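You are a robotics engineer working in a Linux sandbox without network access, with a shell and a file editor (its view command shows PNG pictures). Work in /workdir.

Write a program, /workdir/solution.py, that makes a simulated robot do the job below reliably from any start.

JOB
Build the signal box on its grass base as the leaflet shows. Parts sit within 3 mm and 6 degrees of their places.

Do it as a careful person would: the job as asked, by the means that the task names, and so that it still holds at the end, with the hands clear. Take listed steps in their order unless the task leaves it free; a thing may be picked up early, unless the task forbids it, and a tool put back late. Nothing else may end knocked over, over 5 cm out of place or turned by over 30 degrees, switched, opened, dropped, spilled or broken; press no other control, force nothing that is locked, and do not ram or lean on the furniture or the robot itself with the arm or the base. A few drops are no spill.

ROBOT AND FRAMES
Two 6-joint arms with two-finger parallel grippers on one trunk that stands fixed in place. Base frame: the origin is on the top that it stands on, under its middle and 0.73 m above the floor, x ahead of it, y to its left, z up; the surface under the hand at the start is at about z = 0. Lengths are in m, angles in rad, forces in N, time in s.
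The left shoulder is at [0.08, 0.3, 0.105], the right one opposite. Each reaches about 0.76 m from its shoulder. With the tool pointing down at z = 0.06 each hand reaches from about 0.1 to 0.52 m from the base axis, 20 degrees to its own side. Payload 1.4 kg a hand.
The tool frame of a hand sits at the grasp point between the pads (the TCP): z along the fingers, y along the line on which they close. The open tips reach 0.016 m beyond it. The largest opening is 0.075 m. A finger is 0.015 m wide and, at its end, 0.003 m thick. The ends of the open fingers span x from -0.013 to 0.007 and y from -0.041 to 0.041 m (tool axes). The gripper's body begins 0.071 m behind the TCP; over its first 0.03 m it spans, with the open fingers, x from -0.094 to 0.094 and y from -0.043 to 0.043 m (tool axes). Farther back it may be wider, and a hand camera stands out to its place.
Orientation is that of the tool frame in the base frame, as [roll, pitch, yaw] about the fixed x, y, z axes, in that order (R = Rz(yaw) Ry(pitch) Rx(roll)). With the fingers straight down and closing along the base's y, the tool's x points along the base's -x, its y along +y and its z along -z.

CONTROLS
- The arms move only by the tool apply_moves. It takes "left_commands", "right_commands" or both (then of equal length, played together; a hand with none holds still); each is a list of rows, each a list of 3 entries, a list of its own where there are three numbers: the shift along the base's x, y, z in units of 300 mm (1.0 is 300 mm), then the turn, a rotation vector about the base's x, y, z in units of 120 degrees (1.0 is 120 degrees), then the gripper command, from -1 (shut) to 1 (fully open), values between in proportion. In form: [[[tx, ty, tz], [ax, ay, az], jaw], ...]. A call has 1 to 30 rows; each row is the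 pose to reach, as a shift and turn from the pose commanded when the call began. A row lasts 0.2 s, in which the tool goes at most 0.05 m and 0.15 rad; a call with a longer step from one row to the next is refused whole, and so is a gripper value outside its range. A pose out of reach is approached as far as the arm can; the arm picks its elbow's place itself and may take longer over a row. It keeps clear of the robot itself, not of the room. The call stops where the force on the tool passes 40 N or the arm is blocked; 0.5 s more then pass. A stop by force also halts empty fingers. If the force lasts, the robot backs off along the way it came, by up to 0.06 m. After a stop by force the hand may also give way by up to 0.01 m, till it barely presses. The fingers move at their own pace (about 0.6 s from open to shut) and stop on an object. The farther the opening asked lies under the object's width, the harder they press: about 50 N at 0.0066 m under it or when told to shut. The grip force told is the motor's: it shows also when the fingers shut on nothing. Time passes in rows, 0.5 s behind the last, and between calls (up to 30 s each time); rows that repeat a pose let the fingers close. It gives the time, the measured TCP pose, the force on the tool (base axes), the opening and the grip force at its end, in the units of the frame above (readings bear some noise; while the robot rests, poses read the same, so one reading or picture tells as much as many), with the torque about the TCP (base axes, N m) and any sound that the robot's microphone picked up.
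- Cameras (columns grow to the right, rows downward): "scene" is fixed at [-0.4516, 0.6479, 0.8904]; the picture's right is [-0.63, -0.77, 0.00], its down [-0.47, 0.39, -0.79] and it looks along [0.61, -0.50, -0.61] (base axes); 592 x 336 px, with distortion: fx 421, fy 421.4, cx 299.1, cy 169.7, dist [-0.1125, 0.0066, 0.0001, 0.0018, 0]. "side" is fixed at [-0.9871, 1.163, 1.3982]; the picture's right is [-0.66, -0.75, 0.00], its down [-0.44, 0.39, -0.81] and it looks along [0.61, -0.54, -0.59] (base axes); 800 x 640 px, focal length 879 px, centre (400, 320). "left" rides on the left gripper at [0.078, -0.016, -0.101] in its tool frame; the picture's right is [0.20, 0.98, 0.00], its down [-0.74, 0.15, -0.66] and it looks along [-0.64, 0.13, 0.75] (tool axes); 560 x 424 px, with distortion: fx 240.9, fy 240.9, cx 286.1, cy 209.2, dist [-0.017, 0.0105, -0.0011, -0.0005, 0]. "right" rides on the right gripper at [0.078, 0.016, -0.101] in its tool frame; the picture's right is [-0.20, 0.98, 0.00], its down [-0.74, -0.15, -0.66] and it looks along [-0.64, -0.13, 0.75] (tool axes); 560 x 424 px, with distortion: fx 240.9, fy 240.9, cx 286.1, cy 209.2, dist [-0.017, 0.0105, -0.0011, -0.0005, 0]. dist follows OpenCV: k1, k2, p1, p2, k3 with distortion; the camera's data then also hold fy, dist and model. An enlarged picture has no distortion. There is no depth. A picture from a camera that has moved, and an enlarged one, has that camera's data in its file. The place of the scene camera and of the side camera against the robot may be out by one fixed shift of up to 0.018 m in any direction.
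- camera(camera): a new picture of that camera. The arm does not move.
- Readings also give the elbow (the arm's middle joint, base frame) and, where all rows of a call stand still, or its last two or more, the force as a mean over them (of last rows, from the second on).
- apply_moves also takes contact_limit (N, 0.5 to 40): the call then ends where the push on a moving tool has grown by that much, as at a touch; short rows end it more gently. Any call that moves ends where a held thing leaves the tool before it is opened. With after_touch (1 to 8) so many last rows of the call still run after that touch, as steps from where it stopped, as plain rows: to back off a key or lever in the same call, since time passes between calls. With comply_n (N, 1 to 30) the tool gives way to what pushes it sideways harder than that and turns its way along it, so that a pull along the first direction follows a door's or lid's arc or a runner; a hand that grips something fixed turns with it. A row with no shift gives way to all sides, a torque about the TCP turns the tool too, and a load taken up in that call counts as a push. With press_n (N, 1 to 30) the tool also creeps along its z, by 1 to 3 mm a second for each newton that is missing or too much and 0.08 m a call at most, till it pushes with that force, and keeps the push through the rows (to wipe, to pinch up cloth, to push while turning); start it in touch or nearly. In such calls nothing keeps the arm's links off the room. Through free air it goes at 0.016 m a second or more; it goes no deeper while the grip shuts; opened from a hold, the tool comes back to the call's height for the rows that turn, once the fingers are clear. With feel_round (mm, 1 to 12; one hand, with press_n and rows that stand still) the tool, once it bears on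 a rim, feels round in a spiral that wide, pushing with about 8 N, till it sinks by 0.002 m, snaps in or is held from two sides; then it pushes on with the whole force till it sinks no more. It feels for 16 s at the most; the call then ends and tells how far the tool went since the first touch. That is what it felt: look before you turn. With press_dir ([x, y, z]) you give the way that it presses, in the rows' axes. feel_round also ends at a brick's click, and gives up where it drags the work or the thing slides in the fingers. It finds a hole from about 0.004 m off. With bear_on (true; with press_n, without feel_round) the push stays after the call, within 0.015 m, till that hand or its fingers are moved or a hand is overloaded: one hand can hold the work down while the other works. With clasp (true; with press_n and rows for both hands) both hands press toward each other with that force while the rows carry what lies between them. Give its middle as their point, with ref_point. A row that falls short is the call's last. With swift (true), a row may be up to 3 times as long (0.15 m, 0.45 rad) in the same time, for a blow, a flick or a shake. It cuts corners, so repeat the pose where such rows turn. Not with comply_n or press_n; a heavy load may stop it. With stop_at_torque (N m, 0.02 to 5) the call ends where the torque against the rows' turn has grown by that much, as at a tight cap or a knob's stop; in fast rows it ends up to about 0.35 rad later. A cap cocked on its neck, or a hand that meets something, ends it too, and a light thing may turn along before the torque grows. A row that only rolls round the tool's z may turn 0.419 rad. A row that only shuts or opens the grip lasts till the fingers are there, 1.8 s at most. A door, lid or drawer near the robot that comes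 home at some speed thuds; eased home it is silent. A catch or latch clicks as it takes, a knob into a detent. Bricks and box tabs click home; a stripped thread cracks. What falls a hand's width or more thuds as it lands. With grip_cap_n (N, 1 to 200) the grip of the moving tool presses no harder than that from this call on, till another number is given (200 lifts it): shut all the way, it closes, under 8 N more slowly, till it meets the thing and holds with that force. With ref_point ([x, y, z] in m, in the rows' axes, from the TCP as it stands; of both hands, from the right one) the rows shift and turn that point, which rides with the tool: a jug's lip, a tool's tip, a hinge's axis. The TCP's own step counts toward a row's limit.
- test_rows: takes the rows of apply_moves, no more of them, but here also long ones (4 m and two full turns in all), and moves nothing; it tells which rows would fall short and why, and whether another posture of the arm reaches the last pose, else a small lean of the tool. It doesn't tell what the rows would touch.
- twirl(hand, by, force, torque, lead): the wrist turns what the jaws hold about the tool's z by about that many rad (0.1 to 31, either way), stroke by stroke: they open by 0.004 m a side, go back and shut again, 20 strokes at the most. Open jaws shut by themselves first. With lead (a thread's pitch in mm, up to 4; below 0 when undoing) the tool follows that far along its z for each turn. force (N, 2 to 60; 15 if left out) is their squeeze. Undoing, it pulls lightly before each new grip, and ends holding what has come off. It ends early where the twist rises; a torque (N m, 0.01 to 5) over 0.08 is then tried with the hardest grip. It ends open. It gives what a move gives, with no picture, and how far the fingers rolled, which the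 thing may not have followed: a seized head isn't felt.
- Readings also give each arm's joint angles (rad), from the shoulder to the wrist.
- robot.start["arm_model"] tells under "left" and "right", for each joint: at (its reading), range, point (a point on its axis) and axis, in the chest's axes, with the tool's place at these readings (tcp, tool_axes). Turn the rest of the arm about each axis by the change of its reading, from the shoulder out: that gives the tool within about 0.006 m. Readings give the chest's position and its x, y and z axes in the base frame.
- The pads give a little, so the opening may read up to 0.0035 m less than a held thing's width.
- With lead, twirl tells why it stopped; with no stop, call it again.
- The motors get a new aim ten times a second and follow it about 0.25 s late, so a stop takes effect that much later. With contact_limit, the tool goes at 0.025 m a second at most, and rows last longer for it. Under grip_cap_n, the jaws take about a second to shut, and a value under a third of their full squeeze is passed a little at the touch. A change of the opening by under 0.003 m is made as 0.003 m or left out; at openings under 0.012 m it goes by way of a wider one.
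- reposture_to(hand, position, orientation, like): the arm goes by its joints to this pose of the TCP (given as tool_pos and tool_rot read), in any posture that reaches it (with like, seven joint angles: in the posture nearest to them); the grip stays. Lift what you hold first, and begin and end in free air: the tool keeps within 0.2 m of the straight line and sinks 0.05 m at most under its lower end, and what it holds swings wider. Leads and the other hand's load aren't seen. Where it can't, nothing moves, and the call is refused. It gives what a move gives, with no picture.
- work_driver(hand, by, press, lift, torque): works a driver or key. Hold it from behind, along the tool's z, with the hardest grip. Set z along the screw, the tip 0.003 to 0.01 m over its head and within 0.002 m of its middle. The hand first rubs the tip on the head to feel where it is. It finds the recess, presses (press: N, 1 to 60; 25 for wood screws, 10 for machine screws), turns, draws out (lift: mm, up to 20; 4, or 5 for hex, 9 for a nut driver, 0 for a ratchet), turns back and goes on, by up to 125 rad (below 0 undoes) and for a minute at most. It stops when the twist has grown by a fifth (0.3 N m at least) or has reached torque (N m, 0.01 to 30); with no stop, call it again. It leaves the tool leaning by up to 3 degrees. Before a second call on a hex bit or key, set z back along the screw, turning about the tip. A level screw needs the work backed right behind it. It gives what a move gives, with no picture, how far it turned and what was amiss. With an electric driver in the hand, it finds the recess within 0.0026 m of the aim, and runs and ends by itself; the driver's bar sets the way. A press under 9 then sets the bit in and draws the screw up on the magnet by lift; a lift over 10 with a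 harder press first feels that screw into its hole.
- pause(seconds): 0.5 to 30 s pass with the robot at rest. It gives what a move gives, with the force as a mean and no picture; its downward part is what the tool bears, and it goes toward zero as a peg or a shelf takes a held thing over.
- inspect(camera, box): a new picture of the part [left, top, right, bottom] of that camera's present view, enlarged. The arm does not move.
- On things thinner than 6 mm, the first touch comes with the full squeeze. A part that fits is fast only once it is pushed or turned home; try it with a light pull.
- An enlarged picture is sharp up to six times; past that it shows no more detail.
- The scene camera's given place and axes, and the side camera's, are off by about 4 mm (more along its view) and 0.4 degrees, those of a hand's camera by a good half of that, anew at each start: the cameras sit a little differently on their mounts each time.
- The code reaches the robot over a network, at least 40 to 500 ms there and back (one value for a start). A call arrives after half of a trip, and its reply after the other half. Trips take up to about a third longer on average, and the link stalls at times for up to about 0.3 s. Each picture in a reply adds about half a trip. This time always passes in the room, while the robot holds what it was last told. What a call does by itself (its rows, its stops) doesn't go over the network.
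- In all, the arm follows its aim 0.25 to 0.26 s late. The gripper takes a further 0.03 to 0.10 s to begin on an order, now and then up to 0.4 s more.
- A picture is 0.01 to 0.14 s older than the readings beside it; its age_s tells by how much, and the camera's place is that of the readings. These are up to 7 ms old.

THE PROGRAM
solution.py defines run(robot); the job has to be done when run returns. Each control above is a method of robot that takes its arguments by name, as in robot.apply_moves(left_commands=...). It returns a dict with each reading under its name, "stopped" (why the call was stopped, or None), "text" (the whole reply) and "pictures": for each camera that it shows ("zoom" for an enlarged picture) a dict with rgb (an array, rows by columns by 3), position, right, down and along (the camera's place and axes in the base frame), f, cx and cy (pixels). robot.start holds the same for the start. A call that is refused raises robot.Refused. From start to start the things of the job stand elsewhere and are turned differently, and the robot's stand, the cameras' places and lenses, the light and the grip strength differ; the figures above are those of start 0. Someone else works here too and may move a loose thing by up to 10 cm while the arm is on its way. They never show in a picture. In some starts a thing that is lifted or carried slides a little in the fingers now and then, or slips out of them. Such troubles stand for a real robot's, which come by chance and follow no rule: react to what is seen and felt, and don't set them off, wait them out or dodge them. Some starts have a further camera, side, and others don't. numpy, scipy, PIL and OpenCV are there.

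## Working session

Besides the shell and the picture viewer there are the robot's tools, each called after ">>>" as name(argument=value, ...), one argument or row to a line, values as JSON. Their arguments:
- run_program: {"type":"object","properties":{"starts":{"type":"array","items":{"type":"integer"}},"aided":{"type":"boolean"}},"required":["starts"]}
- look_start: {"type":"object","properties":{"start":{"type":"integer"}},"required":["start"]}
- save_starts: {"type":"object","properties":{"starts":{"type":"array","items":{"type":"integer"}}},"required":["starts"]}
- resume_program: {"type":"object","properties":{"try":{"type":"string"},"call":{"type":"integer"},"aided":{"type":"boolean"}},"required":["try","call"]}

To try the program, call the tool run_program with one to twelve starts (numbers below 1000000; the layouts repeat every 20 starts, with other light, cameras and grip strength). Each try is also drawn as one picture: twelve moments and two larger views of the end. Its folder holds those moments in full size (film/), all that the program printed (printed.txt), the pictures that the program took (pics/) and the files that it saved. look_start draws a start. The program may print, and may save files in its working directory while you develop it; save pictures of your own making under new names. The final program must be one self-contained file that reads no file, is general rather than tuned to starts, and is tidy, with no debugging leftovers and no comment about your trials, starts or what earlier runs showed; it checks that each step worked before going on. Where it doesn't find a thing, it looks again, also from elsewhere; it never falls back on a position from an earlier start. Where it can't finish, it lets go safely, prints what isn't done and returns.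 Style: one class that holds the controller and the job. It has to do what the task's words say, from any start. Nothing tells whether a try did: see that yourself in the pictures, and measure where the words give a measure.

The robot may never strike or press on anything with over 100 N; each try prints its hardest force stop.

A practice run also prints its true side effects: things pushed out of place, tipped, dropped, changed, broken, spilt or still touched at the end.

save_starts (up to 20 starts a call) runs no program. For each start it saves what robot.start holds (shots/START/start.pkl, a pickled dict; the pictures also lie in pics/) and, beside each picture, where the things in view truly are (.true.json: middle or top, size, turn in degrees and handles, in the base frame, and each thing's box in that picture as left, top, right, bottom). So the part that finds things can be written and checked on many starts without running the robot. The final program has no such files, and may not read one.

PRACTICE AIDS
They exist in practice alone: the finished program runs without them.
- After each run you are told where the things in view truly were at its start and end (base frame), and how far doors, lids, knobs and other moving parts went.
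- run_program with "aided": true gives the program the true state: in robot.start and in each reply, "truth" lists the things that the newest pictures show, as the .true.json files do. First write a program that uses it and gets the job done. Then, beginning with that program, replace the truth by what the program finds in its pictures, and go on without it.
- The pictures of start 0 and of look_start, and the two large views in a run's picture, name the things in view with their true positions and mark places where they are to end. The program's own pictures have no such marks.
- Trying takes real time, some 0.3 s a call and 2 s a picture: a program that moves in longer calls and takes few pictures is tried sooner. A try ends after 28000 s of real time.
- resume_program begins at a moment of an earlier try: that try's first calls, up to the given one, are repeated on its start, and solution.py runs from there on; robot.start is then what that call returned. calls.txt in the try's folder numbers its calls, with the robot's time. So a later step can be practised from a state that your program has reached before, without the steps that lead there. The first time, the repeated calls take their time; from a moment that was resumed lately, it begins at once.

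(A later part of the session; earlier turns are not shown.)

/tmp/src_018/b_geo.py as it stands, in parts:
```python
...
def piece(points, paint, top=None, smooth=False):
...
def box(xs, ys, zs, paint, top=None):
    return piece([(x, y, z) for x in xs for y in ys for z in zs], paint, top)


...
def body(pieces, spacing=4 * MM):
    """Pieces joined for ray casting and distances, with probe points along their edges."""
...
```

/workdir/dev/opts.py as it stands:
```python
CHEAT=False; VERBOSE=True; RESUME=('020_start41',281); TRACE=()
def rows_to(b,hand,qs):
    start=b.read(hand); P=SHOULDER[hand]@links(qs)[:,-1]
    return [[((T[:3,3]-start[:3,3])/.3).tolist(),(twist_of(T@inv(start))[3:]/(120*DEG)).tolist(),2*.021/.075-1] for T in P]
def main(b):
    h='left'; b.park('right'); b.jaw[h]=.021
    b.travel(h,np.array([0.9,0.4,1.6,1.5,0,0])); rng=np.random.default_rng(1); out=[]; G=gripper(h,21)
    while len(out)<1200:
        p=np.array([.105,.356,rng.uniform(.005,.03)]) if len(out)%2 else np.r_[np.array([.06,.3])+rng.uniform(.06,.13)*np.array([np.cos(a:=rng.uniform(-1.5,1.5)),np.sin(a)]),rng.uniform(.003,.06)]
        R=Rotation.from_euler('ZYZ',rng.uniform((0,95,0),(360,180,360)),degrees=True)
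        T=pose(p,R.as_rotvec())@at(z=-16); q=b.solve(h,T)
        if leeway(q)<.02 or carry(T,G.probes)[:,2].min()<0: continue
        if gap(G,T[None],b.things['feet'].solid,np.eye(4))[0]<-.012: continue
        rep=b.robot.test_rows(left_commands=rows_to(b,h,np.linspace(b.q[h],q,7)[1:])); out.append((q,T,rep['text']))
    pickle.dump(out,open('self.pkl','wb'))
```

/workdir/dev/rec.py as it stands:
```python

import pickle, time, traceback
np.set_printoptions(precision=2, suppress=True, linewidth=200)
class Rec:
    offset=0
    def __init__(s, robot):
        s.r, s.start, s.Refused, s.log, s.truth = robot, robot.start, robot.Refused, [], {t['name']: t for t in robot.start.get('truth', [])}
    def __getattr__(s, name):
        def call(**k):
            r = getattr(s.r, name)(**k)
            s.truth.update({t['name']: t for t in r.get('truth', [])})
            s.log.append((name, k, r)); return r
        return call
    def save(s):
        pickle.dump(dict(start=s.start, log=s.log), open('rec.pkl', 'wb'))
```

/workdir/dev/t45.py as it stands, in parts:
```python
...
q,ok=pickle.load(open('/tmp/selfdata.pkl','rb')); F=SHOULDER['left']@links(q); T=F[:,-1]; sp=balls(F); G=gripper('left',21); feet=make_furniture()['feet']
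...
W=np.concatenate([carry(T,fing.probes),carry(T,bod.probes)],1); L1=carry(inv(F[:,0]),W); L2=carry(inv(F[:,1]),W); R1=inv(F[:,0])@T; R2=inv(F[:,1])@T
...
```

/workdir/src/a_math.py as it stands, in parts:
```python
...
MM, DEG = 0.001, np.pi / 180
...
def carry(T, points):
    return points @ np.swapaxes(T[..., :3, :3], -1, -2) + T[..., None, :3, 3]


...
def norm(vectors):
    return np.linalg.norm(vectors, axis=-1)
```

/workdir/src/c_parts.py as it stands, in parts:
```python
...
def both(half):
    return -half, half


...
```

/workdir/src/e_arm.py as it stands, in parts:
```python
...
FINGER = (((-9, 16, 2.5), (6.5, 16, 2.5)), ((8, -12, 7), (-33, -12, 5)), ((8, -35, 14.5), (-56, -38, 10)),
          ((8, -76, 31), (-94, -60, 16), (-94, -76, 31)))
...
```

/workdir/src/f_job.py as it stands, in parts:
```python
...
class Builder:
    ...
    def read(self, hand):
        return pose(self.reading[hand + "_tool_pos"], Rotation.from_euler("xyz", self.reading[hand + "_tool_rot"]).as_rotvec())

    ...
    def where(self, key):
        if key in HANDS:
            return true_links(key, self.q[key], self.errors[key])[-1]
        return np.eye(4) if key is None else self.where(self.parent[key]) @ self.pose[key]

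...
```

```bash
cd /workdir/dev && cat > t46.py <<'EOF'
exec(open('t45.py').read().split('def terms')[0])
fing=body([piece([(x, s * (half + y), z) for x, z, thickness in a + b for y in (0, thickness)], "robot") for s in (1, -1) for a, b in zip(FINGER, FINGER[1:])],8*MM)
bod=body([box((-97, 12), both(58), (-117, -60), "robot")],20*MM)
WF=(carry(T,fing.probes)*1000-(60,300,0)).astype('f4'); WB=(carry(T,bod.probes)*1000-(60,300,0)).astype('f4')
def bx(W,x): 
    d=np.stack([np.abs(W[...,0])-x[0],np.abs(W[...,1])-x[1],W[...,2]-x[2]],-1); return (norm(np.maximum(d,0))+np.minimum(d.max(-1),0)).min(1)
def terms(x):
    cam=x[:3][None]*MM; p1=carry(R1,cam)[:,0]*1000; p2=carry(R2,cam)[:,0]*1000
    arm=norm(p2-np.c_[0*p2[:,:2],p2[:,2].clip(x[3],260)])-x[4]
    return np.array([arm,bx(WF,x[5:8]),bx(WB,x[5:8])-x[8],bx(carry(T,cam)*1000-(60,300,0),x[5:8])-x[9]])
def loss(x):
    m=terms(x).min(0); return np.logaddexp(0,-np.where(ok,1,-1)*m/2).mean()
r=differential_evolution(loss,[(60,100),(-40,0),(-130,-80),(-30,80),(40,80),(20,50),(80,130),(40,100),(-25,25),(10,60)],seed=0,maxiter=50,popsize=8,tol=1e-4,polish=False)
t=terms(r.x); m=t.min(0); print(r.x.round(1),r.fun,((m>0)!=ok).sum(),np.bincount(t.argmin(0)[~ok]))
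for lo in range(-12,20,3): k=(m>=lo)&(m<lo+3); print(lo,k.sum(),'%.2f'%ok[k].mean(),end=' | ')
tip=carry(T,np.array([[0,0,.016]]))[:,0]*1000
print('\nfails with margin')
for i in [i for i in np.argsort(-m) if not ok[i]][:8]: print(t[:,i].round(),tip[i].round(),T[i,:3,2],q[i])
print('ok without')
for i in [i for i in np.argsort(m) if ok[i]][:8]: print(t[:,i].round(),tip[i].round(),T[i,:3,2],q[i])
EOF
time OMP_NUM_THREADS=1 python3 t46.py 2>&1 | tail -38 | cut -c1-300
```

```text
-12 104 0.01 | -8 177 0.10 | -4 312 0.11 | 0 120 0.25 | 4 63 0.48 | 8 48 0.77 | 12 35 0.69 | 16 45 0.80 | 20 29 0.93 | 24 32 1.00 | 28 20 1.00 | 32 10 1.00 | 36 15 1.00 | 
[  67.5  -17.9 -112.5    1.5   66.7   36.9   87.9  100.    -4.4   19.8] 0.2732924667244967 115 [219 608  32  11]
-12 84 0.01 | -9 88 0.01 | -6 144 0.18 | -3 104 0.39 | 0 44 0.61 | 3 34 0.79 | 6 24 0.71 | 9 20 0.75 | 12 28 0.86 | 15 21 0.90 | 18 19 0.84 | 
fails with margin
[ 77.  19.  20. 100.] [157. 337.  43.] [-0.01  0.2  -0.98] [ 0.45 -0.78  2.31  1.54  0.19 -1.51]
[113.  19.  27. 140.] [140. 288.  43.] [-0.47 -0.31 -0.83] [ 0.52 -0.18  2.19  1.73 -0.03 -1.72]
[59. 18. 45. 62.] [129. 313.  55.] [-0.27  0.26 -0.93] [ 0.04 -0.44  2.18  1.68  0.27 -1.18]
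[ 97.  18.  25. 120.] [141. 284.  43.] [-0.32 -0.2  -0.93] [ 0.46 -0.37  2.24  1.66 -0.03 -1.47]
[25. 18. 16. 43.] [143. 342.  34.] [-0.01 -0.02 -1.  ] [ 0.12 -0.62  2.31  1.47 -0.02  0.96]
[46. 14. 26. 26.] [141. 289.  52.] [ 0.14  0.49 -0.86] [-0.72 -0.54  2.24  1.69  0.48 -1.49]
[82. 13. 26. 94.] [124. 278.  43.] [-0.31 -0.11 -0.94] [ 0.35 -0.48  2.28  1.68  0.   -1.39]
[33. 12. 18. 23.] [130. 285.  38.] [-0.15 -0.36 -0.92] [ 0.11 -0.58  2.29  1.64 -0.35  1.47]
ok without
[ -2.  -6. -17.  31.] [150. 364.  20.] [ 0.25  0.03 -0.97] [ 1.09 -0.67  2.4   1.28 -0.21 -0.3 ]
[100.  -9.  -5. 115.] [167. 366.  49.] [ 0.28 -0.19 -0.94] [ 1.43 -0.55  2.33  1.52 -0.31 -1.27]
[87. -7. -7. 95.] [142. 405.  45.] [ 0.3   0.14 -0.94] [ 1.71 -0.79  2.41  1.42 -0.32 -1.2 ]
[12. -6. 24. 59.] [100. 242.  26.] [-0.6  -0.25 -0.76] [-0.    0.09  2.24  1.48 -0.25 -0.29]
[64.  9. -6. 76.] [151. 312.   9.] [-0.22  0.15 -0.96] [-0.45 -0.39  2.36  1.45  0.04  1.39]
[19. -6. 16. 42.] [102. 354.   9.] [-0.6   0.09 -0.79] [0.04 0.08 2.27 1.44 0.12 0.76]
[41. -5.  6. 28.] [104. 353.   8.] [-0.37 -0.19 -0.91] [ 0.38 -0.2   2.31  1.46 -0.03  1.12]
[28. -5. 12. 36.] [104. 354.  13.] [-0.53  0.35 -0.77] [ 0.17 -0.08  2.28  1.48  0.46 -1.06]
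real	1m48.841s
user	1m48.490s
sys	0m0.330s
```

```bash
cd /workdir && ls && ls dev src && wc -l src/* && cat dev/mk.sh dev/mkdev.sh && cat dev/opts_main.py
```

```text
__pycache__
dev
lst.py
lst.txt
pics
runs
shots
solution.py
src
start0
dev:
base0.py
cal1.py
camfit.py
cf1.pkl
cf1.txt
cf2.pkl
cf2.txt
ck.py
col1.npy
col1.py
col2.pkl
col2.py
devtail.py
dv.py
e1.py
e2.py
e3.py
e4.py
e5.py
e6.py
ed.py
fake.py
feas.py
geo.py
gmm.py
kin.py
lib.py
mk.sh
mkdev.sh
mo.py
mont.py
o1.txt
o2.txt
opts.py
opts_main.py
p1.txt
p2.txt
par.sh
parts.py
pf2.py
pf3.py
pf4.py
pf_base.pkl
pf_butt.pkl
pf_cabin.pkl
pf_chimney.pkl
pf_floor.pkl
pf_levers.pkl
pf_roof.pkl
pf_stairs.pkl
pf_stove.pkl
pfit.py
rec.py
rect.py
rm.py
rp.py
shp.py
t1.py
t10.py
t11.py
t12.py
t13.py
t14.py
t15.py
t16.py
t17.py
t18.py
t19.py
t2.py
t20.py
t21.py
t22.py
t23.py
t24.py
t25.py
t26.py
t27.py
t28.py
t29.py
t3.py
t30.py
t31.py
t32.py
t33.py
t34.py
t35.py
t36.py
t37.py
t38.py
t39.py
t4.py
t40.py
t41.py
t42.py
t43.py
t44.py
t45.py
t46.py
t5.py
t6.py
t7.py
t8.py
t9.py
tail.py
tail1.py
upd.py
zfit.pkl

src:
a_math.py
b_col.py
b_geo.py
c_parts.py
d_vis.py
e_arm.py
f_job.py
   78 src/a_math.py
   39 src/b_col.py
  133 src/b_geo.py
  126 src/c_parts.py
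  274 src/d_vis.py
  128 src/e_arm.py
  926 src/f_job.py
 1704 total
#!/bin/bash
# usage: mk.sh tail.py  -> solution.py
cd /workdir; cat src/a_math.py src/b_col.py src/b_geo.py src/c_parts.py src/d_vis.py src/e_arm.py src/f_job.py $1 > solution.py; python3 -m py_compile solution.py && wc -l solution.py
#!/bin/bash
cd /workdir; cat dev/rec.py dev/opts.py dev/devtail.py > dev/tail.py; dev/mk.sh dev/tail.py
CHEAT=False; VERBOSE=True; RESUME=None; TRACE=('seek','recover','refind','pick','put','hand_over','fit','survey','plan')
def main(b): b.build()
```

```bash
cd /workdir && cat src/a_math* src/b_col* src/b_geo* src/c_parts*
```

```text
from contextlib import suppress
from functools import lru_cache
from types import SimpleNamespace

import cv2
import numpy as np
from scipy.linalg import block_diag
from scipy.spatial import ConvexHull
from scipy.spatial.transform import Rotation

MM, DEG = 0.001, np.pi / 180
HANDS = ("left", "right")
DOWN = np.diag([-1.0, 1.0, -1.0, 1.0])


# ---------------------------------------------------------------- poses

def pose(shift=(0, 0, 0), turn=(0, 0, 0)):
    """Homogeneous transforms from shifts and rotation vectors; both may be batches."""
    shift, turn = np.broadcast_arrays(np.asarray(shift, float), np.asarray(turn, float))
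    T = np.zeros(shift.shape[:-1] + (4, 4))
    T[..., :3, :3] = Rotation.from_rotvec(turn.reshape(-1, 3).copy()).as_matrix().reshape(T.shape[:-2] + (3, 3))
    T[..., :3, 3], T[..., 3, 3] = shift, 1
    return T


def at(x=0, y=0, z=0, yaw=0):
    """A level pose from millimetres and degrees."""
    return pose(np.array([x, y, z]) * MM, (0, 0, yaw * DEG))


def nudge(twist):
    return pose(twist[..., :3], twist[..., 3:])


def twist_of(T):
    return np.r_[T[:3, 3], Rotation.from_matrix(T[:3, :3]).as_rotvec()]


def inv(T):
    return np.linalg.inv(T)


def carry(T, points):
    return points @ np.swapaxes(T[..., :3, :3], -1, -2) + T[..., None, :3, 3]


def raised(T, height):
    return pose(np.multiply.outer(height, (0, 0, 1))) @ T


def adjoint(T):
    A = np.zeros((6, 6))
    A[:3, :3] = A[3:, 3:] = T[:3, :3]
    A[:3, 3:] = np.cross(T[:3, 3], T[:3, :3], axisb=0, axisc=0)
    return A


def spread(mm, deg):
    """Covariance of a pose from its deviations along and about the three axes."""
    return np.diag(np.r_[np.ones(3) * mm * MM, np.ones(3) * deg * DEG] ** 2)


def about(T, covariance):
    """A covariance given in the frame T, seen from the frame that T is given in."""
    return adjoint(T) @ covariance @ adjoint(T).T


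def frame(position, x, y, z):
    u, _, v = np.linalg.svd(np.c_[x, y, z])
    T = pose(position)
    T[:3, :3] = u @ v
    return T


def norm(vectors):
    return np.linalg.norm(vectors, axis=-1)


# ---------------------------------------------------------------- paints

# A colour is (log red/green, log green/blue, mean log level). Each row is one cluster of a paint: its share,
# its middle, how the first two drift with the level and the second with the first, and the three deviations.
COLOURS = (
    ("wood", 0.20, (0.17, 0.37, 4.60), (-0.16, -0.31, 1.25), (0.131, 0.124, 0.57)),
    ("wood", 0.80, (0.20, 0.37, 4.94), (-0.12, -0.12, 0.76), (0.048, 0.050, 0.26)),
    ("board", 0.06, (0.29, 0.49, 4.33), (-0.16, -0.29, 1.74), (0.084, 0.083, 0.50)),
    ("board", 0.94, (0.15, 0.35, 5.15), (-0.14, -0.18, 0.80), (0.050, 0.053, 0.23)),
    ("grass", 1.00, (-0.21, 0.77, 4.51), (0.07, -0.10, -0.03), (0.049, 0.056, 0.29)),
    ("green", 0.29, (-0.43, 0.83, 2.98), (0.11, 0.17, -0.25), (0.207, 0.118, 0.27)),
    ("green", 0.71, (-0.33, 0.74, 3.77), (0.41, -0.34, 0.04), (0.273, 0.099, 0.49)),
    ("brick", 0.18, (0.86, 0.30, 2.81), (0.80, 0.44, 0.17), (0.239, 0.096, 0.36)),
    ("brick", 0.36, (1.00, 0.60, 3.70), (-0.21, -0.12, 0.16), (0.101, 0.098, 0.35)),
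    ("brick", 0.46, (0.53, 0.43, 4.10), (-0.23, -0.13, 0.38), (0.117, 0.087, 0.49)),
    ("red", 0.15, (1.75, 0.31, 3.41), (-0.68, 0.16, 0.05), (0.296, 0.152, 0.37)),
    ("red", 0.85, (0.83, 0.45, 4.57), (-0.28, -0.13, 0.27), (0.072, 0.045, 0.27)),
    ("stone", 0.12, (0.08, 0.19, 4.53), (0.00, -0.04, 0.47), (0.042, 0.048, 0.33)),
    ("stone", 0.88, (0.03, 0.10, 5.17), (-0.01, -0.05, 0.29), (0.036, 0.038, 0.22)),
    ("cream", 0.38, (0.18, 0.39, 4.65), (-0.02, -0.09, 1.34), (0.078, 0.082, 0.32)),
    ("cream", 0.62, (0.05, 0.15, 5.30), (-0.12, -0.30, 1.19), (0.043, 0.064, 0.25)),
    ("slate", 0.05, (0.16, 0.21, 3.03), (-0.17, -0.10, 1.08), (0.108, 0.109, 0.31)),
    ("slate", 0.95, (-0.04, -0.05, 4.40), (0.00, -0.01, 0.58), (0.041, 0.045, 0.31)),
    ("black", 0.55, (0.26, 0.37, 3.16), (-0.04, 0.19, 0.85), (0.076, 0.112, 0.45)),
    ("black", 0.45, (0.04, 0.09, 3.78), (0.03, 0.06, 1.34), (0.082, 0.088, 0.43)),
    ("earth", 1.00, (0.48, 0.50, 3.03), (0.02, 0.42, 0.43), (0.087, 0.104, 0.37)),
    ("desk", 0.40, (0.72, 0.73, 3.23), (-0.27, 0.35, -0.49), (0.067, 0.119, 0.29)),
    ("desk", 0.60, (0.37, 0.26, 4.53), (-0.07, -0.07, 0.71), (0.055, 0.046, 0.21)),
    ("barrel", 0.32, (0.67, 0.71, 3.24), (-0.13, 0.51, 0.28), (0.074, 0.126, 0.34)),
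    ("barrel", 0.68, (0.35, 0.38, 4.59), (-0.15, -0.27, 1.43), (0.067, 0.066, 0.29)),
    ("clay", 1.00, (0.57, 0.75, 4.40), (-0.27, -0.24, 0.72), (0.082, 0.082, 0.50)),
    ("yellow", 1.00, (0.34, 1.80, 4.21), (-0.18, -0.65, 1.99), (0.060, 0.421, 0.36)),
    ("blue", 1.00, (-0.42, -0.61, 3.80), (0.25, 0.30, 0.65), (0.206, 0.084, 0.48)),
    ("robot", 1.00, (0.19, 0.34, 4.18), (-0.04, -0.01, 1.22), (0.082, 0.084, 0.82)),
)
PAINT = {name: i for i, name in enumerate(dict.fromkeys(row[0] for row in COLOURS))}
GRID_START, GRID_STEP, GRID_SIZE = np.float32([-1.2, -1.2, 2.1]), np.float32([0.03, 0.04, 0.09]), (98, 82, 40)


# ---------------------------------------------------------------- shapes, as unions of convex pieces (mm)

def piece(points, paint, top=None, smooth=False):
    points = np.array(points, float) * MM
    hull = ConvexHull(points)
    first = (hull.equations[:, :3] @ hull.equations[:, :3].T > 1 - 1e-7).argmax(1)
    kept, face = np.unique(first, return_inverse=True)
    edges = [(*sorted(np.delete(corners, k)), face[i], face[j]) for i, corners in enumerate(hull.simplices)
             for k, j in enumerate(hull.neighbors[i]) if j > i and face[i] != face[j]]
    planes = hull.equations[kept]
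    paints = np.where(planes[:, 2] > 0.5, PAINT[top or paint], PAINT[paint])
    return SimpleNamespace(points=points, planes=planes, paints=paints, edges=sorted(edges), smooth=smooth,
                           facets=hull.simplices, face=face)


def box(xs, ys, zs, paint, top=None):
    return piece([(x, y, z) for x in xs for y in ys for z in zs], paint, top)


def lathe(profile, paint, sides=20):
    angles = np.arange(sides) * 2 * np.pi / sides
    return piece([(r * np.cos(a), r * np.sin(a), z) for r, z in profile for a in angles], paint, smooth=True)


def kerb(x, y, half_x, half_y, width, zs, paint):
    return [side for s in (1, -1) for side in (
        box((x - half_x - width, x + half_x + width), (y + s * half_y, y + s * (half_y + width)), zs, paint),
        box((x + s * half_x, x + s * (half_x + width)), (y - half_y, y + half_y), zs, paint))]


def ring(x, y, radii, zs, paint):
    angles = np.linspace(0, 2 * np.pi, 17)
    return [piece([(x + r * np.cos(a), y + r * np.sin(a), z) for r in radii for z in zs for a in angles[i:i + 2]], paint)
            for i in range(16)]


def body(pieces, spacing=4 * MM):
    """Pieces joined for ray casting and distances, with probe points along their edges."""
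    most = max(len(p.planes) for p in pieces)
    planes = np.array([np.pad(p.planes, ((0, most - len(p.planes)), (0, 0)), "edge") for p in pieces])
    paints = np.array([np.pad(p.paints, (0, most - len(p.paints)), "edge") for p in pieces])
    bounds = np.array([(p.points.min(0), p.points.max(0)) for p in pieces])
    corners = np.array([[(x, y, z) for x in b[:, 0] for y in b[:, 1] for z in b[:, 2]] for b in bounds])
    low, high = bounds[:, 0].min(0), bounds[:, 1].max(0)
    box_corners = np.array([(x, y, z) for x in (low[0], high[0]) for y in (low[1], high[1]) for z in (low[2], high[2])])
    probes = np.concatenate([np.linspace(*p.points[[a, b]], 2 + int(norm(p.points[a] - p.points[b]) / spacing))
                             for p in pieces for a, b, _, _ in p.edges])
    return SimpleNamespace(planes=planes, paints=paints, corners=corners, box=box_corners, probes=np.unique(probes.round(5), axis=0),
                           middle=(low + high) / 2, half=(high - low) / 2)


def distance(shape, points):
    """Distance of points from a shape, below zero inside it."""
    planes = shape.planes.astype("f4").transpose(1, 0, 2)
    heights = planes.reshape(-1, 4) @ np.c_[points, np.ones(len(points))].astype("f4").T
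    return heights.reshape(planes.shape[:2] + (len(points),)).max(0).min(0)


def nearness(shape, points):
    """Like distance, for points in any layout; far from the shape, its bounding box stands in for it."""
    distances = (np.abs(points - shape.middle) - shape.half).max(-1)
    near = distances < 0.05
    distances[near] = np.maximum(distances[near], distance(shape, points[near]))
    return distances


def gap(moving, poses, fixed, T):
    """The clearance between a shape at several poses and a fixed one."""
    relative = inv(T) @ poses
    gaps = (np.abs(carry(relative, moving.middle[None])[:, 0] - fixed.middle) - fixed.half
            - np.abs(relative[:, :3, :3]) @ moving.half).max(1)
    near = gaps < 0.04
    if near.any():
        gaps[near] = np.minimum(nearness(fixed, carry(relative[near], moving.probes)).min(1),
                                nearness(moving, carry(inv(relative[near]), fixed.probes)).min(1))
    return gaps


def model(pieces):
    """A body with sample points on its open edges and faces."""
    shape = body(pieces)
    step = np.clip(norm(shape.half) / 50, 1 * MM, 4 * MM)
    rng = np.random.default_rng(0)
    edges, facets = [], []
    for p in pieces:
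        for a, b, f, g in p.edges:
            along, sides = p.points[b] - p.points[a], p.planes[[f, g], :3]
            count = round(norm(along) / step)
            edges += [(p.points[a] + along * (i + 0.5) / count, along / norm(along), sides,
                       p.smooth and sides[0] @ sides[1] > 0.8) for i in range(count)]
        facets += [(p.points[corners], p.planes[f, :3], p.paints[f]) for corners, f in zip(p.facets, p.face)]
    points, directions, sides, smooth = map(np.array, zip(*edges))
    bare = distance(shape, points + 0.05 * MM * sides.sum(1)) > 0.01 * MM
    shape.edge = SimpleNamespace(points=points[bare], directions=directions[bare], sides=sides[bare],
                                 smooth=smooth[bare], step=step, phase=np.cumsum(bare)[bare] * 0.618034 % 1)
    corners, normals, paints = map(np.array, zip(*facets))
    areas = norm(np.cross(corners[:, 1] - corners[:, 0], corners[:, 2] - corners[:, 0])) / 2
    picks = rng.choice(len(areas), 3000, p=areas / areas.sum())
    points = np.einsum("ij,ijk->ik", rng.dirichlet((1, 1, 1), len(picks)), corners[picks])
    bare = distance(shape, points + 0.05 * MM * normals[picks]) > 0.01 * MM
    shape.skin = SimpleNamespace(points=points[bare], normals=normals[picks][bare], paints=paints[picks][bare],
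                                 area=areas.sum() / len(picks))
    return shape


def cast(scene, rays):
    """What rays (x/z, y/z) meet in a scene of (shape, pose in the camera): depth, index, paint and normal."""
    depth, index = np.full(len(rays), np.inf), np.full(len(rays), -1)
    paint, normal = np.full(len(rays), PAINT["wood"]), np.zeros((len(rays), 3))
    directions = np.c_[rays, np.ones(len(rays))]
    for k, (shape, T) in enumerate(scene):
        corners = carry(T, shape.corners)
        if corners[..., 2].max() < 5 * MM:
            continue
        flat = corners[..., :2] / np.maximum(corners[..., 2:], 2 * MM)
        low, high = flat.min(1), flat.max(1)
        near = np.flatnonzero(((rays > low.min(0)) & (rays < high.max(0))).all(1))
        u, v = rays[near, :1], rays[near, 1:]
        ray, part = np.nonzero((u > low[:, 0]) & (u < high[:, 0]) & (v > low[:, 1]) & (v < high[:, 1]))
        if not len(ray):
            continue
        ray, normals = near[ray], shape.planes[..., :3] @ T[:3, :3].T
        slope = np.einsum("ipk,ik->ip", normals[part], directions[ray]) + 1e-12
        reach = (normals @ T[:3, 3] - shape.planes[..., 3])[part] / slope
        entries = np.where(slope < 0, reach, 0)
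        entry, face = entries.max(1), entries.argmax(1)
        hits = np.flatnonzero((entry > 3 * MM) & (entry < depth[ray]) & (entry < np.where(slope > 0, reach, np.inf).min(1)))
        hits = hits[np.argsort(-entry[hits])]
        ray, part, face = ray[hits], part[hits], face[hits]
        depth[ray], index[ray], paint[ray], normal[ray] = entry[hits], k, shape.paints[part, face], normals[part, face]
    return depth, index, paint, normal


# ---------------------------------------------------------------- the kit (mm; origin under the middle of each part)

def both(half):
    return -half, half


def corner_boxes(xs, ys, zs, paint, top=None):
    return [box(a * np.array(xs), b * np.array(ys), zs, paint, top) for a in (1, -1) for b in (1, -1)]


def pinch(middle, axis, width, cost=0.0):
    """Two faces that the pads can take, around a point of the part."""
    return SimpleNamespace(middle=np.array(middle) * MM, axis=np.array(axis, float), width=width * MM, cost=cost)


def pinches_round(heights, width, count, cost=0.0):
    return [pinch((0, 0, z), (np.cos(a), np.sin(a), 0), width, cost) for z in heights for a in np.arange(count) * np.pi / count]


def part(pieces, solid=None, pinches=(), place=None, entry=0, turns=1, reversible=False, lies=(), on="base"):
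    """A part's looks and, where simpler, its solid; its place on the part that bears it and the height above that at
    which it enters; in how many turns about its upright it is the same, and whether upside down; the sides it can fall on."""
    thing = model(pieces)
    thing.solid, thing.pinches, thing.place, thing.entry = body(solid or pieces), pinches, place, entry * MM
    thing.round, thing.on = turns > 4, on
    thing.rests = pose(turn=np.array([(0, 0, 0), *lies]) * DEG)
    thing.half_turns = pose(thing.middle) @ pose(turn=np.pi * np.eye(3)) @ pose(-thing.middle)
    thing.twins = pose(turn=np.outer(np.arange(turns), (0, 0, 2 * np.pi / turns)))
    if reversible:
        thing.twins = np.r_[thing.twins, thing.twins @ thing.half_turns[0]]
    return thing


def wall(half, place, openings=()):
    slab = [box(both(half), both(2.5), (0, 54), "brick", "red")]
    trim = [decal for x, w, z0, z1, paint in openings for decal in (
        box((x - w, x + w), both(2.6), (z0, z1), "cream"),
        box((x - w + 1.5, x + w - 1.5), both(2.7), (z0 + 1.5 * (z0 > 0), z1 - 3.4), paint))]
    faces = [pinch((x, 0, z), (0, 1, 0), 5, abs(x) / 20) for x in (-12, 0, 12) for z in (36, 44)]
    edges = [pinch((x, y, 27), (0, 0, 1), 54) for x in both(min(half - 10, 24)) for y in both(1)]
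    ends = [pinch((0, y, 27), (1, 0, 0), 55) for y in both(1) if half < 30]
    return part(slab + trim, slab, faces + edges + ends, place, entry=54, turns=2, reversible=not openings, lies=[(90, 0, 0)])


def make_kit():
    X, Y, Z = np.eye(3)
    sides = [(90, 0, 0), (-90, 0, 0)]
    kit = {}

    slab = [box(both(102), both(66), (0, 16.2), "earth", "grass")]
    posts = [p for xs, ys, z in (((52.5, 62.4), (28.4, 38.3), 70), ((48.5, 52.5), (24.4, 28.4), 69.2),
                                 ((58.4, 62.4), (24.4, 28.4), 69.2), ((48.5, 52.5), (34.3, 38.3), 69.2))
             for p in corner_boxes(xs, ys, (16, z), "brick", "red")]
    kit["base"] = part(slab + posts + [box(both(62.4), both(38.3), (15, 16.3), "stone")]
                       + kerb(79.7, -9, 11.7, 43.8, 4, (16, 19.8), "stone") + ring(-82.6, -22.2, (10.8, 13.7), (16, 21), "stone"),
                       slab + corner_boxes((48.5, 62.4), (24.4, 38.3), (16, 70), "brick")
                       + [box((64, 95.5), (-57, 39), (16, 20), "stone"), box((-96, -69), (-36, -8.5), (16, 21), "stone")])

    barrel = [lathe([(8.2, 0), (9.7, 1.5), (9.7, 26)], "barrel")]
    kit["butt"] = part(barrel + [lathe([(9.9, z), (9.9, z + 2)], "black") for z in (5, 19)], barrel,
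                       pinches_round((13, 17), 19.4, 12) + [pinch((0, 0, 13), Z, 26, 1)], at(-82.6, -22.2, 16), entry=5, turns=24, lies=sides[:1])

    parapet = [piece([(x, y, z) for x in (6, 11) for y, z in ((-43, 0), (43, 0), (43, 78), (15, 78), (-43, 21))], "brick", "stone")]
    steps = [box((-11, 6), (-43 + 6.4 * i, -43 + 6.4 * (i + 1) if i < 9 else 43), (0, 6.2 * (i + 1)), "brick", "stone") for i in range(10)]
    flight = [piece([(x, y, z) for x in (-11, 6) for y, z in ((-43, 0), (43, 0), (43, 62), (14.6, 62), (-43, 6.2))], "brick")]
    kit["stairs"] = part(parapet + steps, parapet + flight,
                         [pinch((0, y, z), X, 22) for y, z in ((8, 38), (16, 46), (24, 46))] + [pinch((8.5, y, 70), X, 5, 1) for y in (20, 28)],
                         at(79.7, -9, 16), entry=5, lies=[(0, 90, 0), (0, -90, 0), (-90, 0, 0)])

    kit["short wall"] = wall(27.5, at(55.45, 0, 16, 90))
    kit["long wall"] = wall(51.5, at(0, 31.35, 16))
    kit["door wall"] = wall(27.5, at(-55.45, 0, 16, 90), [(0, 10.6, 0, 41.4, "green")])
    kit["window wall"] = wall(51.5, at(0, -31.35, 16), [(x, 8.6, 16.3, 41.3, "black") for x in (-28, 0, 28)])

    deck = [box(both(47), both(23), (0, 5), "board"), box(both(62), both(38), (5, 9), "board"),
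            box(both(56), both(33), (9, 13), "board"), box((-19, 11), (8, 22), (13, 33), "desk")]
    kit["floor"] = part(deck + kerb(-8, -17, 28.4, 7.4, 3.2, (13, 16), "slate") + ring(36, 14.1, (8.6, 11.6), (13, 16.7), "slate"),
                        deck + [box((-40, 24), (-28, -6), (12, 16), "slate"), box((24.5, 47.5), (2.5, 25.5), (12, 17), "slate")],
                        [pinch((-4, 15, 26), Y, 14), pinch((-4, 15, 26), X, 30, 0.5)], at(0, 0, 65), entry=5)

    kit["stove"] = part([lathe([(7.5, 0), (7.5, 18.2), (5.6, 21.8)], "black"), lathe([(2.4, 21.8), (2.4, 33)], "black", 12)], None,
                        pinches_round((12,), 15, 12), at(36, 14.1, 13), entry=4, turns=24, lies=sides[:1], on="floor")

    frame_ = [box(both(28), both(7), (0, 11), "black")]
    levers = [box((8 * i - 25.5, 8 * i - 22.5), both(1.5), (11, 23.7), paint)
              for i, paint in enumerate(("yellow", "red", "blue", "cream", "blue", "red", "yellow"))]
    kit["levers"] = part(frame_ + levers, frame_ + [box(both(25.5), both(1.5), (11, 30), "black")],
                         [pinch((0, 0, 9), Y, 14)], at(-8, -17, 13), entry=4, turns=2, lies=sides[:1], on="floor")

    bars = [box((x - 1, x + 1), (s * 36.2, s * 37.8), (15, 39), "green") for x in np.arange(-2, 3) * 19.4 for s in (1, -1)]
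    kit["cabin"] = part(kerb(0, 0, 58, 34, 4, (0, 15), "cream") + kerb(0, 0, 58, 34, 4, (39, 44), "cream") + bars
                        + corner_boxes((57.9, 62.2), (33.9, 38.2), (0, 44.1), "green") + corner_boxes((60.2, 61.8), (10, 12), (15, 39), "green")
                        + [box((61, 62.3), (13, 33.4), (2, 39), "green")], kerb(0, 0, 58, 34, 4, (0, 44), "cream"),
                        [pinch((x, s * 36, 38), Y, 4, abs(x) / 20) for s in (1, -1) for x in (-15, 0, 15)]
                        + [pinch((s * 60, 0, 38), X, 4, 1.5) for s in (1, -1)], at(0, 0, 9), entry=4, lies=sides, on="floor")

    hip = piece([(x, y, z) for a, b, z in ((68, 44, 8.2), (46, 10.2, 27)) for x in both(a) for y in both(b)], "slate")
    kit["roof"] = part([box(both(57), both(33), (0, 5), "cream"), box(both(68), both(44), (5, 8.2), "cream"), hip,
                        box(both(18), both(7), (26, 39.4), "cream")] + kerb(36, 0, 7.5, 7.5, 3.2, (26, 32), "slate"), None,
                       [pinch((0, 0, 34), Y, 14)], at(0, 0, 39), entry=5, on="cabin")

    kit["chimney"] = part([box(both(7), both(7), (0, 28.5), "brick", "red"), lathe([(4.4, 28.5), (3.8, 38)], "clay", 12)], None,
                          pinches_round((15, 21), 14, 2) + pinches_round((33,), 8.3, 4, 2), at(36, 0, 26), entry=6, turns=4, lies=sides[:1], on="roof")
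    return kit


def panel(pieces, sides):
    """A pale thing that is found by the contrast along some of its sides, each given by its ends and the way inward."""
    thing = part(pieces)
    thing.rim = np.concatenate([np.linspace(a, b, 20) for a, b, _ in sides]) * MM
    thing.inward = np.repeat([inward for _, _, inward in sides], 20, 0)
    return thing


def make_furniture():
    board = panel([box(both(155), both(125), (0, 8), "board"), box((148, 155), both(125), (8, 26), "wood", "board")],
                  [((-155, -120, 8), (-155, 120, 8), (1, 0, 0))] + [((-150, 125 * s, 8), (130, 125 * s, 8), (0, -s, 0)) for s in both(1)])
    leaflet = panel([piece([(x, y, z) for x, z in ((0, 0), (135, 265), (193, 0)) for y in both(210)], "stone")],
                    [((0, 0, 0), (0, 205 * s, 0), (0.45, 0, 0.89)) for s in both(1)]
                    + [((3, 210 * s, 6), (70, 210 * s, 137), (0, -s, 0)) for s in both(1)])
    plates = [box((24, 96), (y - 100, y + 100), (0, 4), "robot") for y in both(300)]
    columns = [[(60 + 40 * np.cos(a), y + 40 * np.sin(a), z) for z in (60, 0, 145) for a in np.arange(8) * np.pi / 4] for y in both(300)]
    shunned = [piece([*plate.points / MM, *column[:8]], "robot") for plate, column in zip(plates, columns)]
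    columns = [piece(column, "robot") for column in columns]
    return {"wall board": board, "roof board": board, "leaflet": leaflet, "feet": part(plates + columns, shunned + columns)}
```

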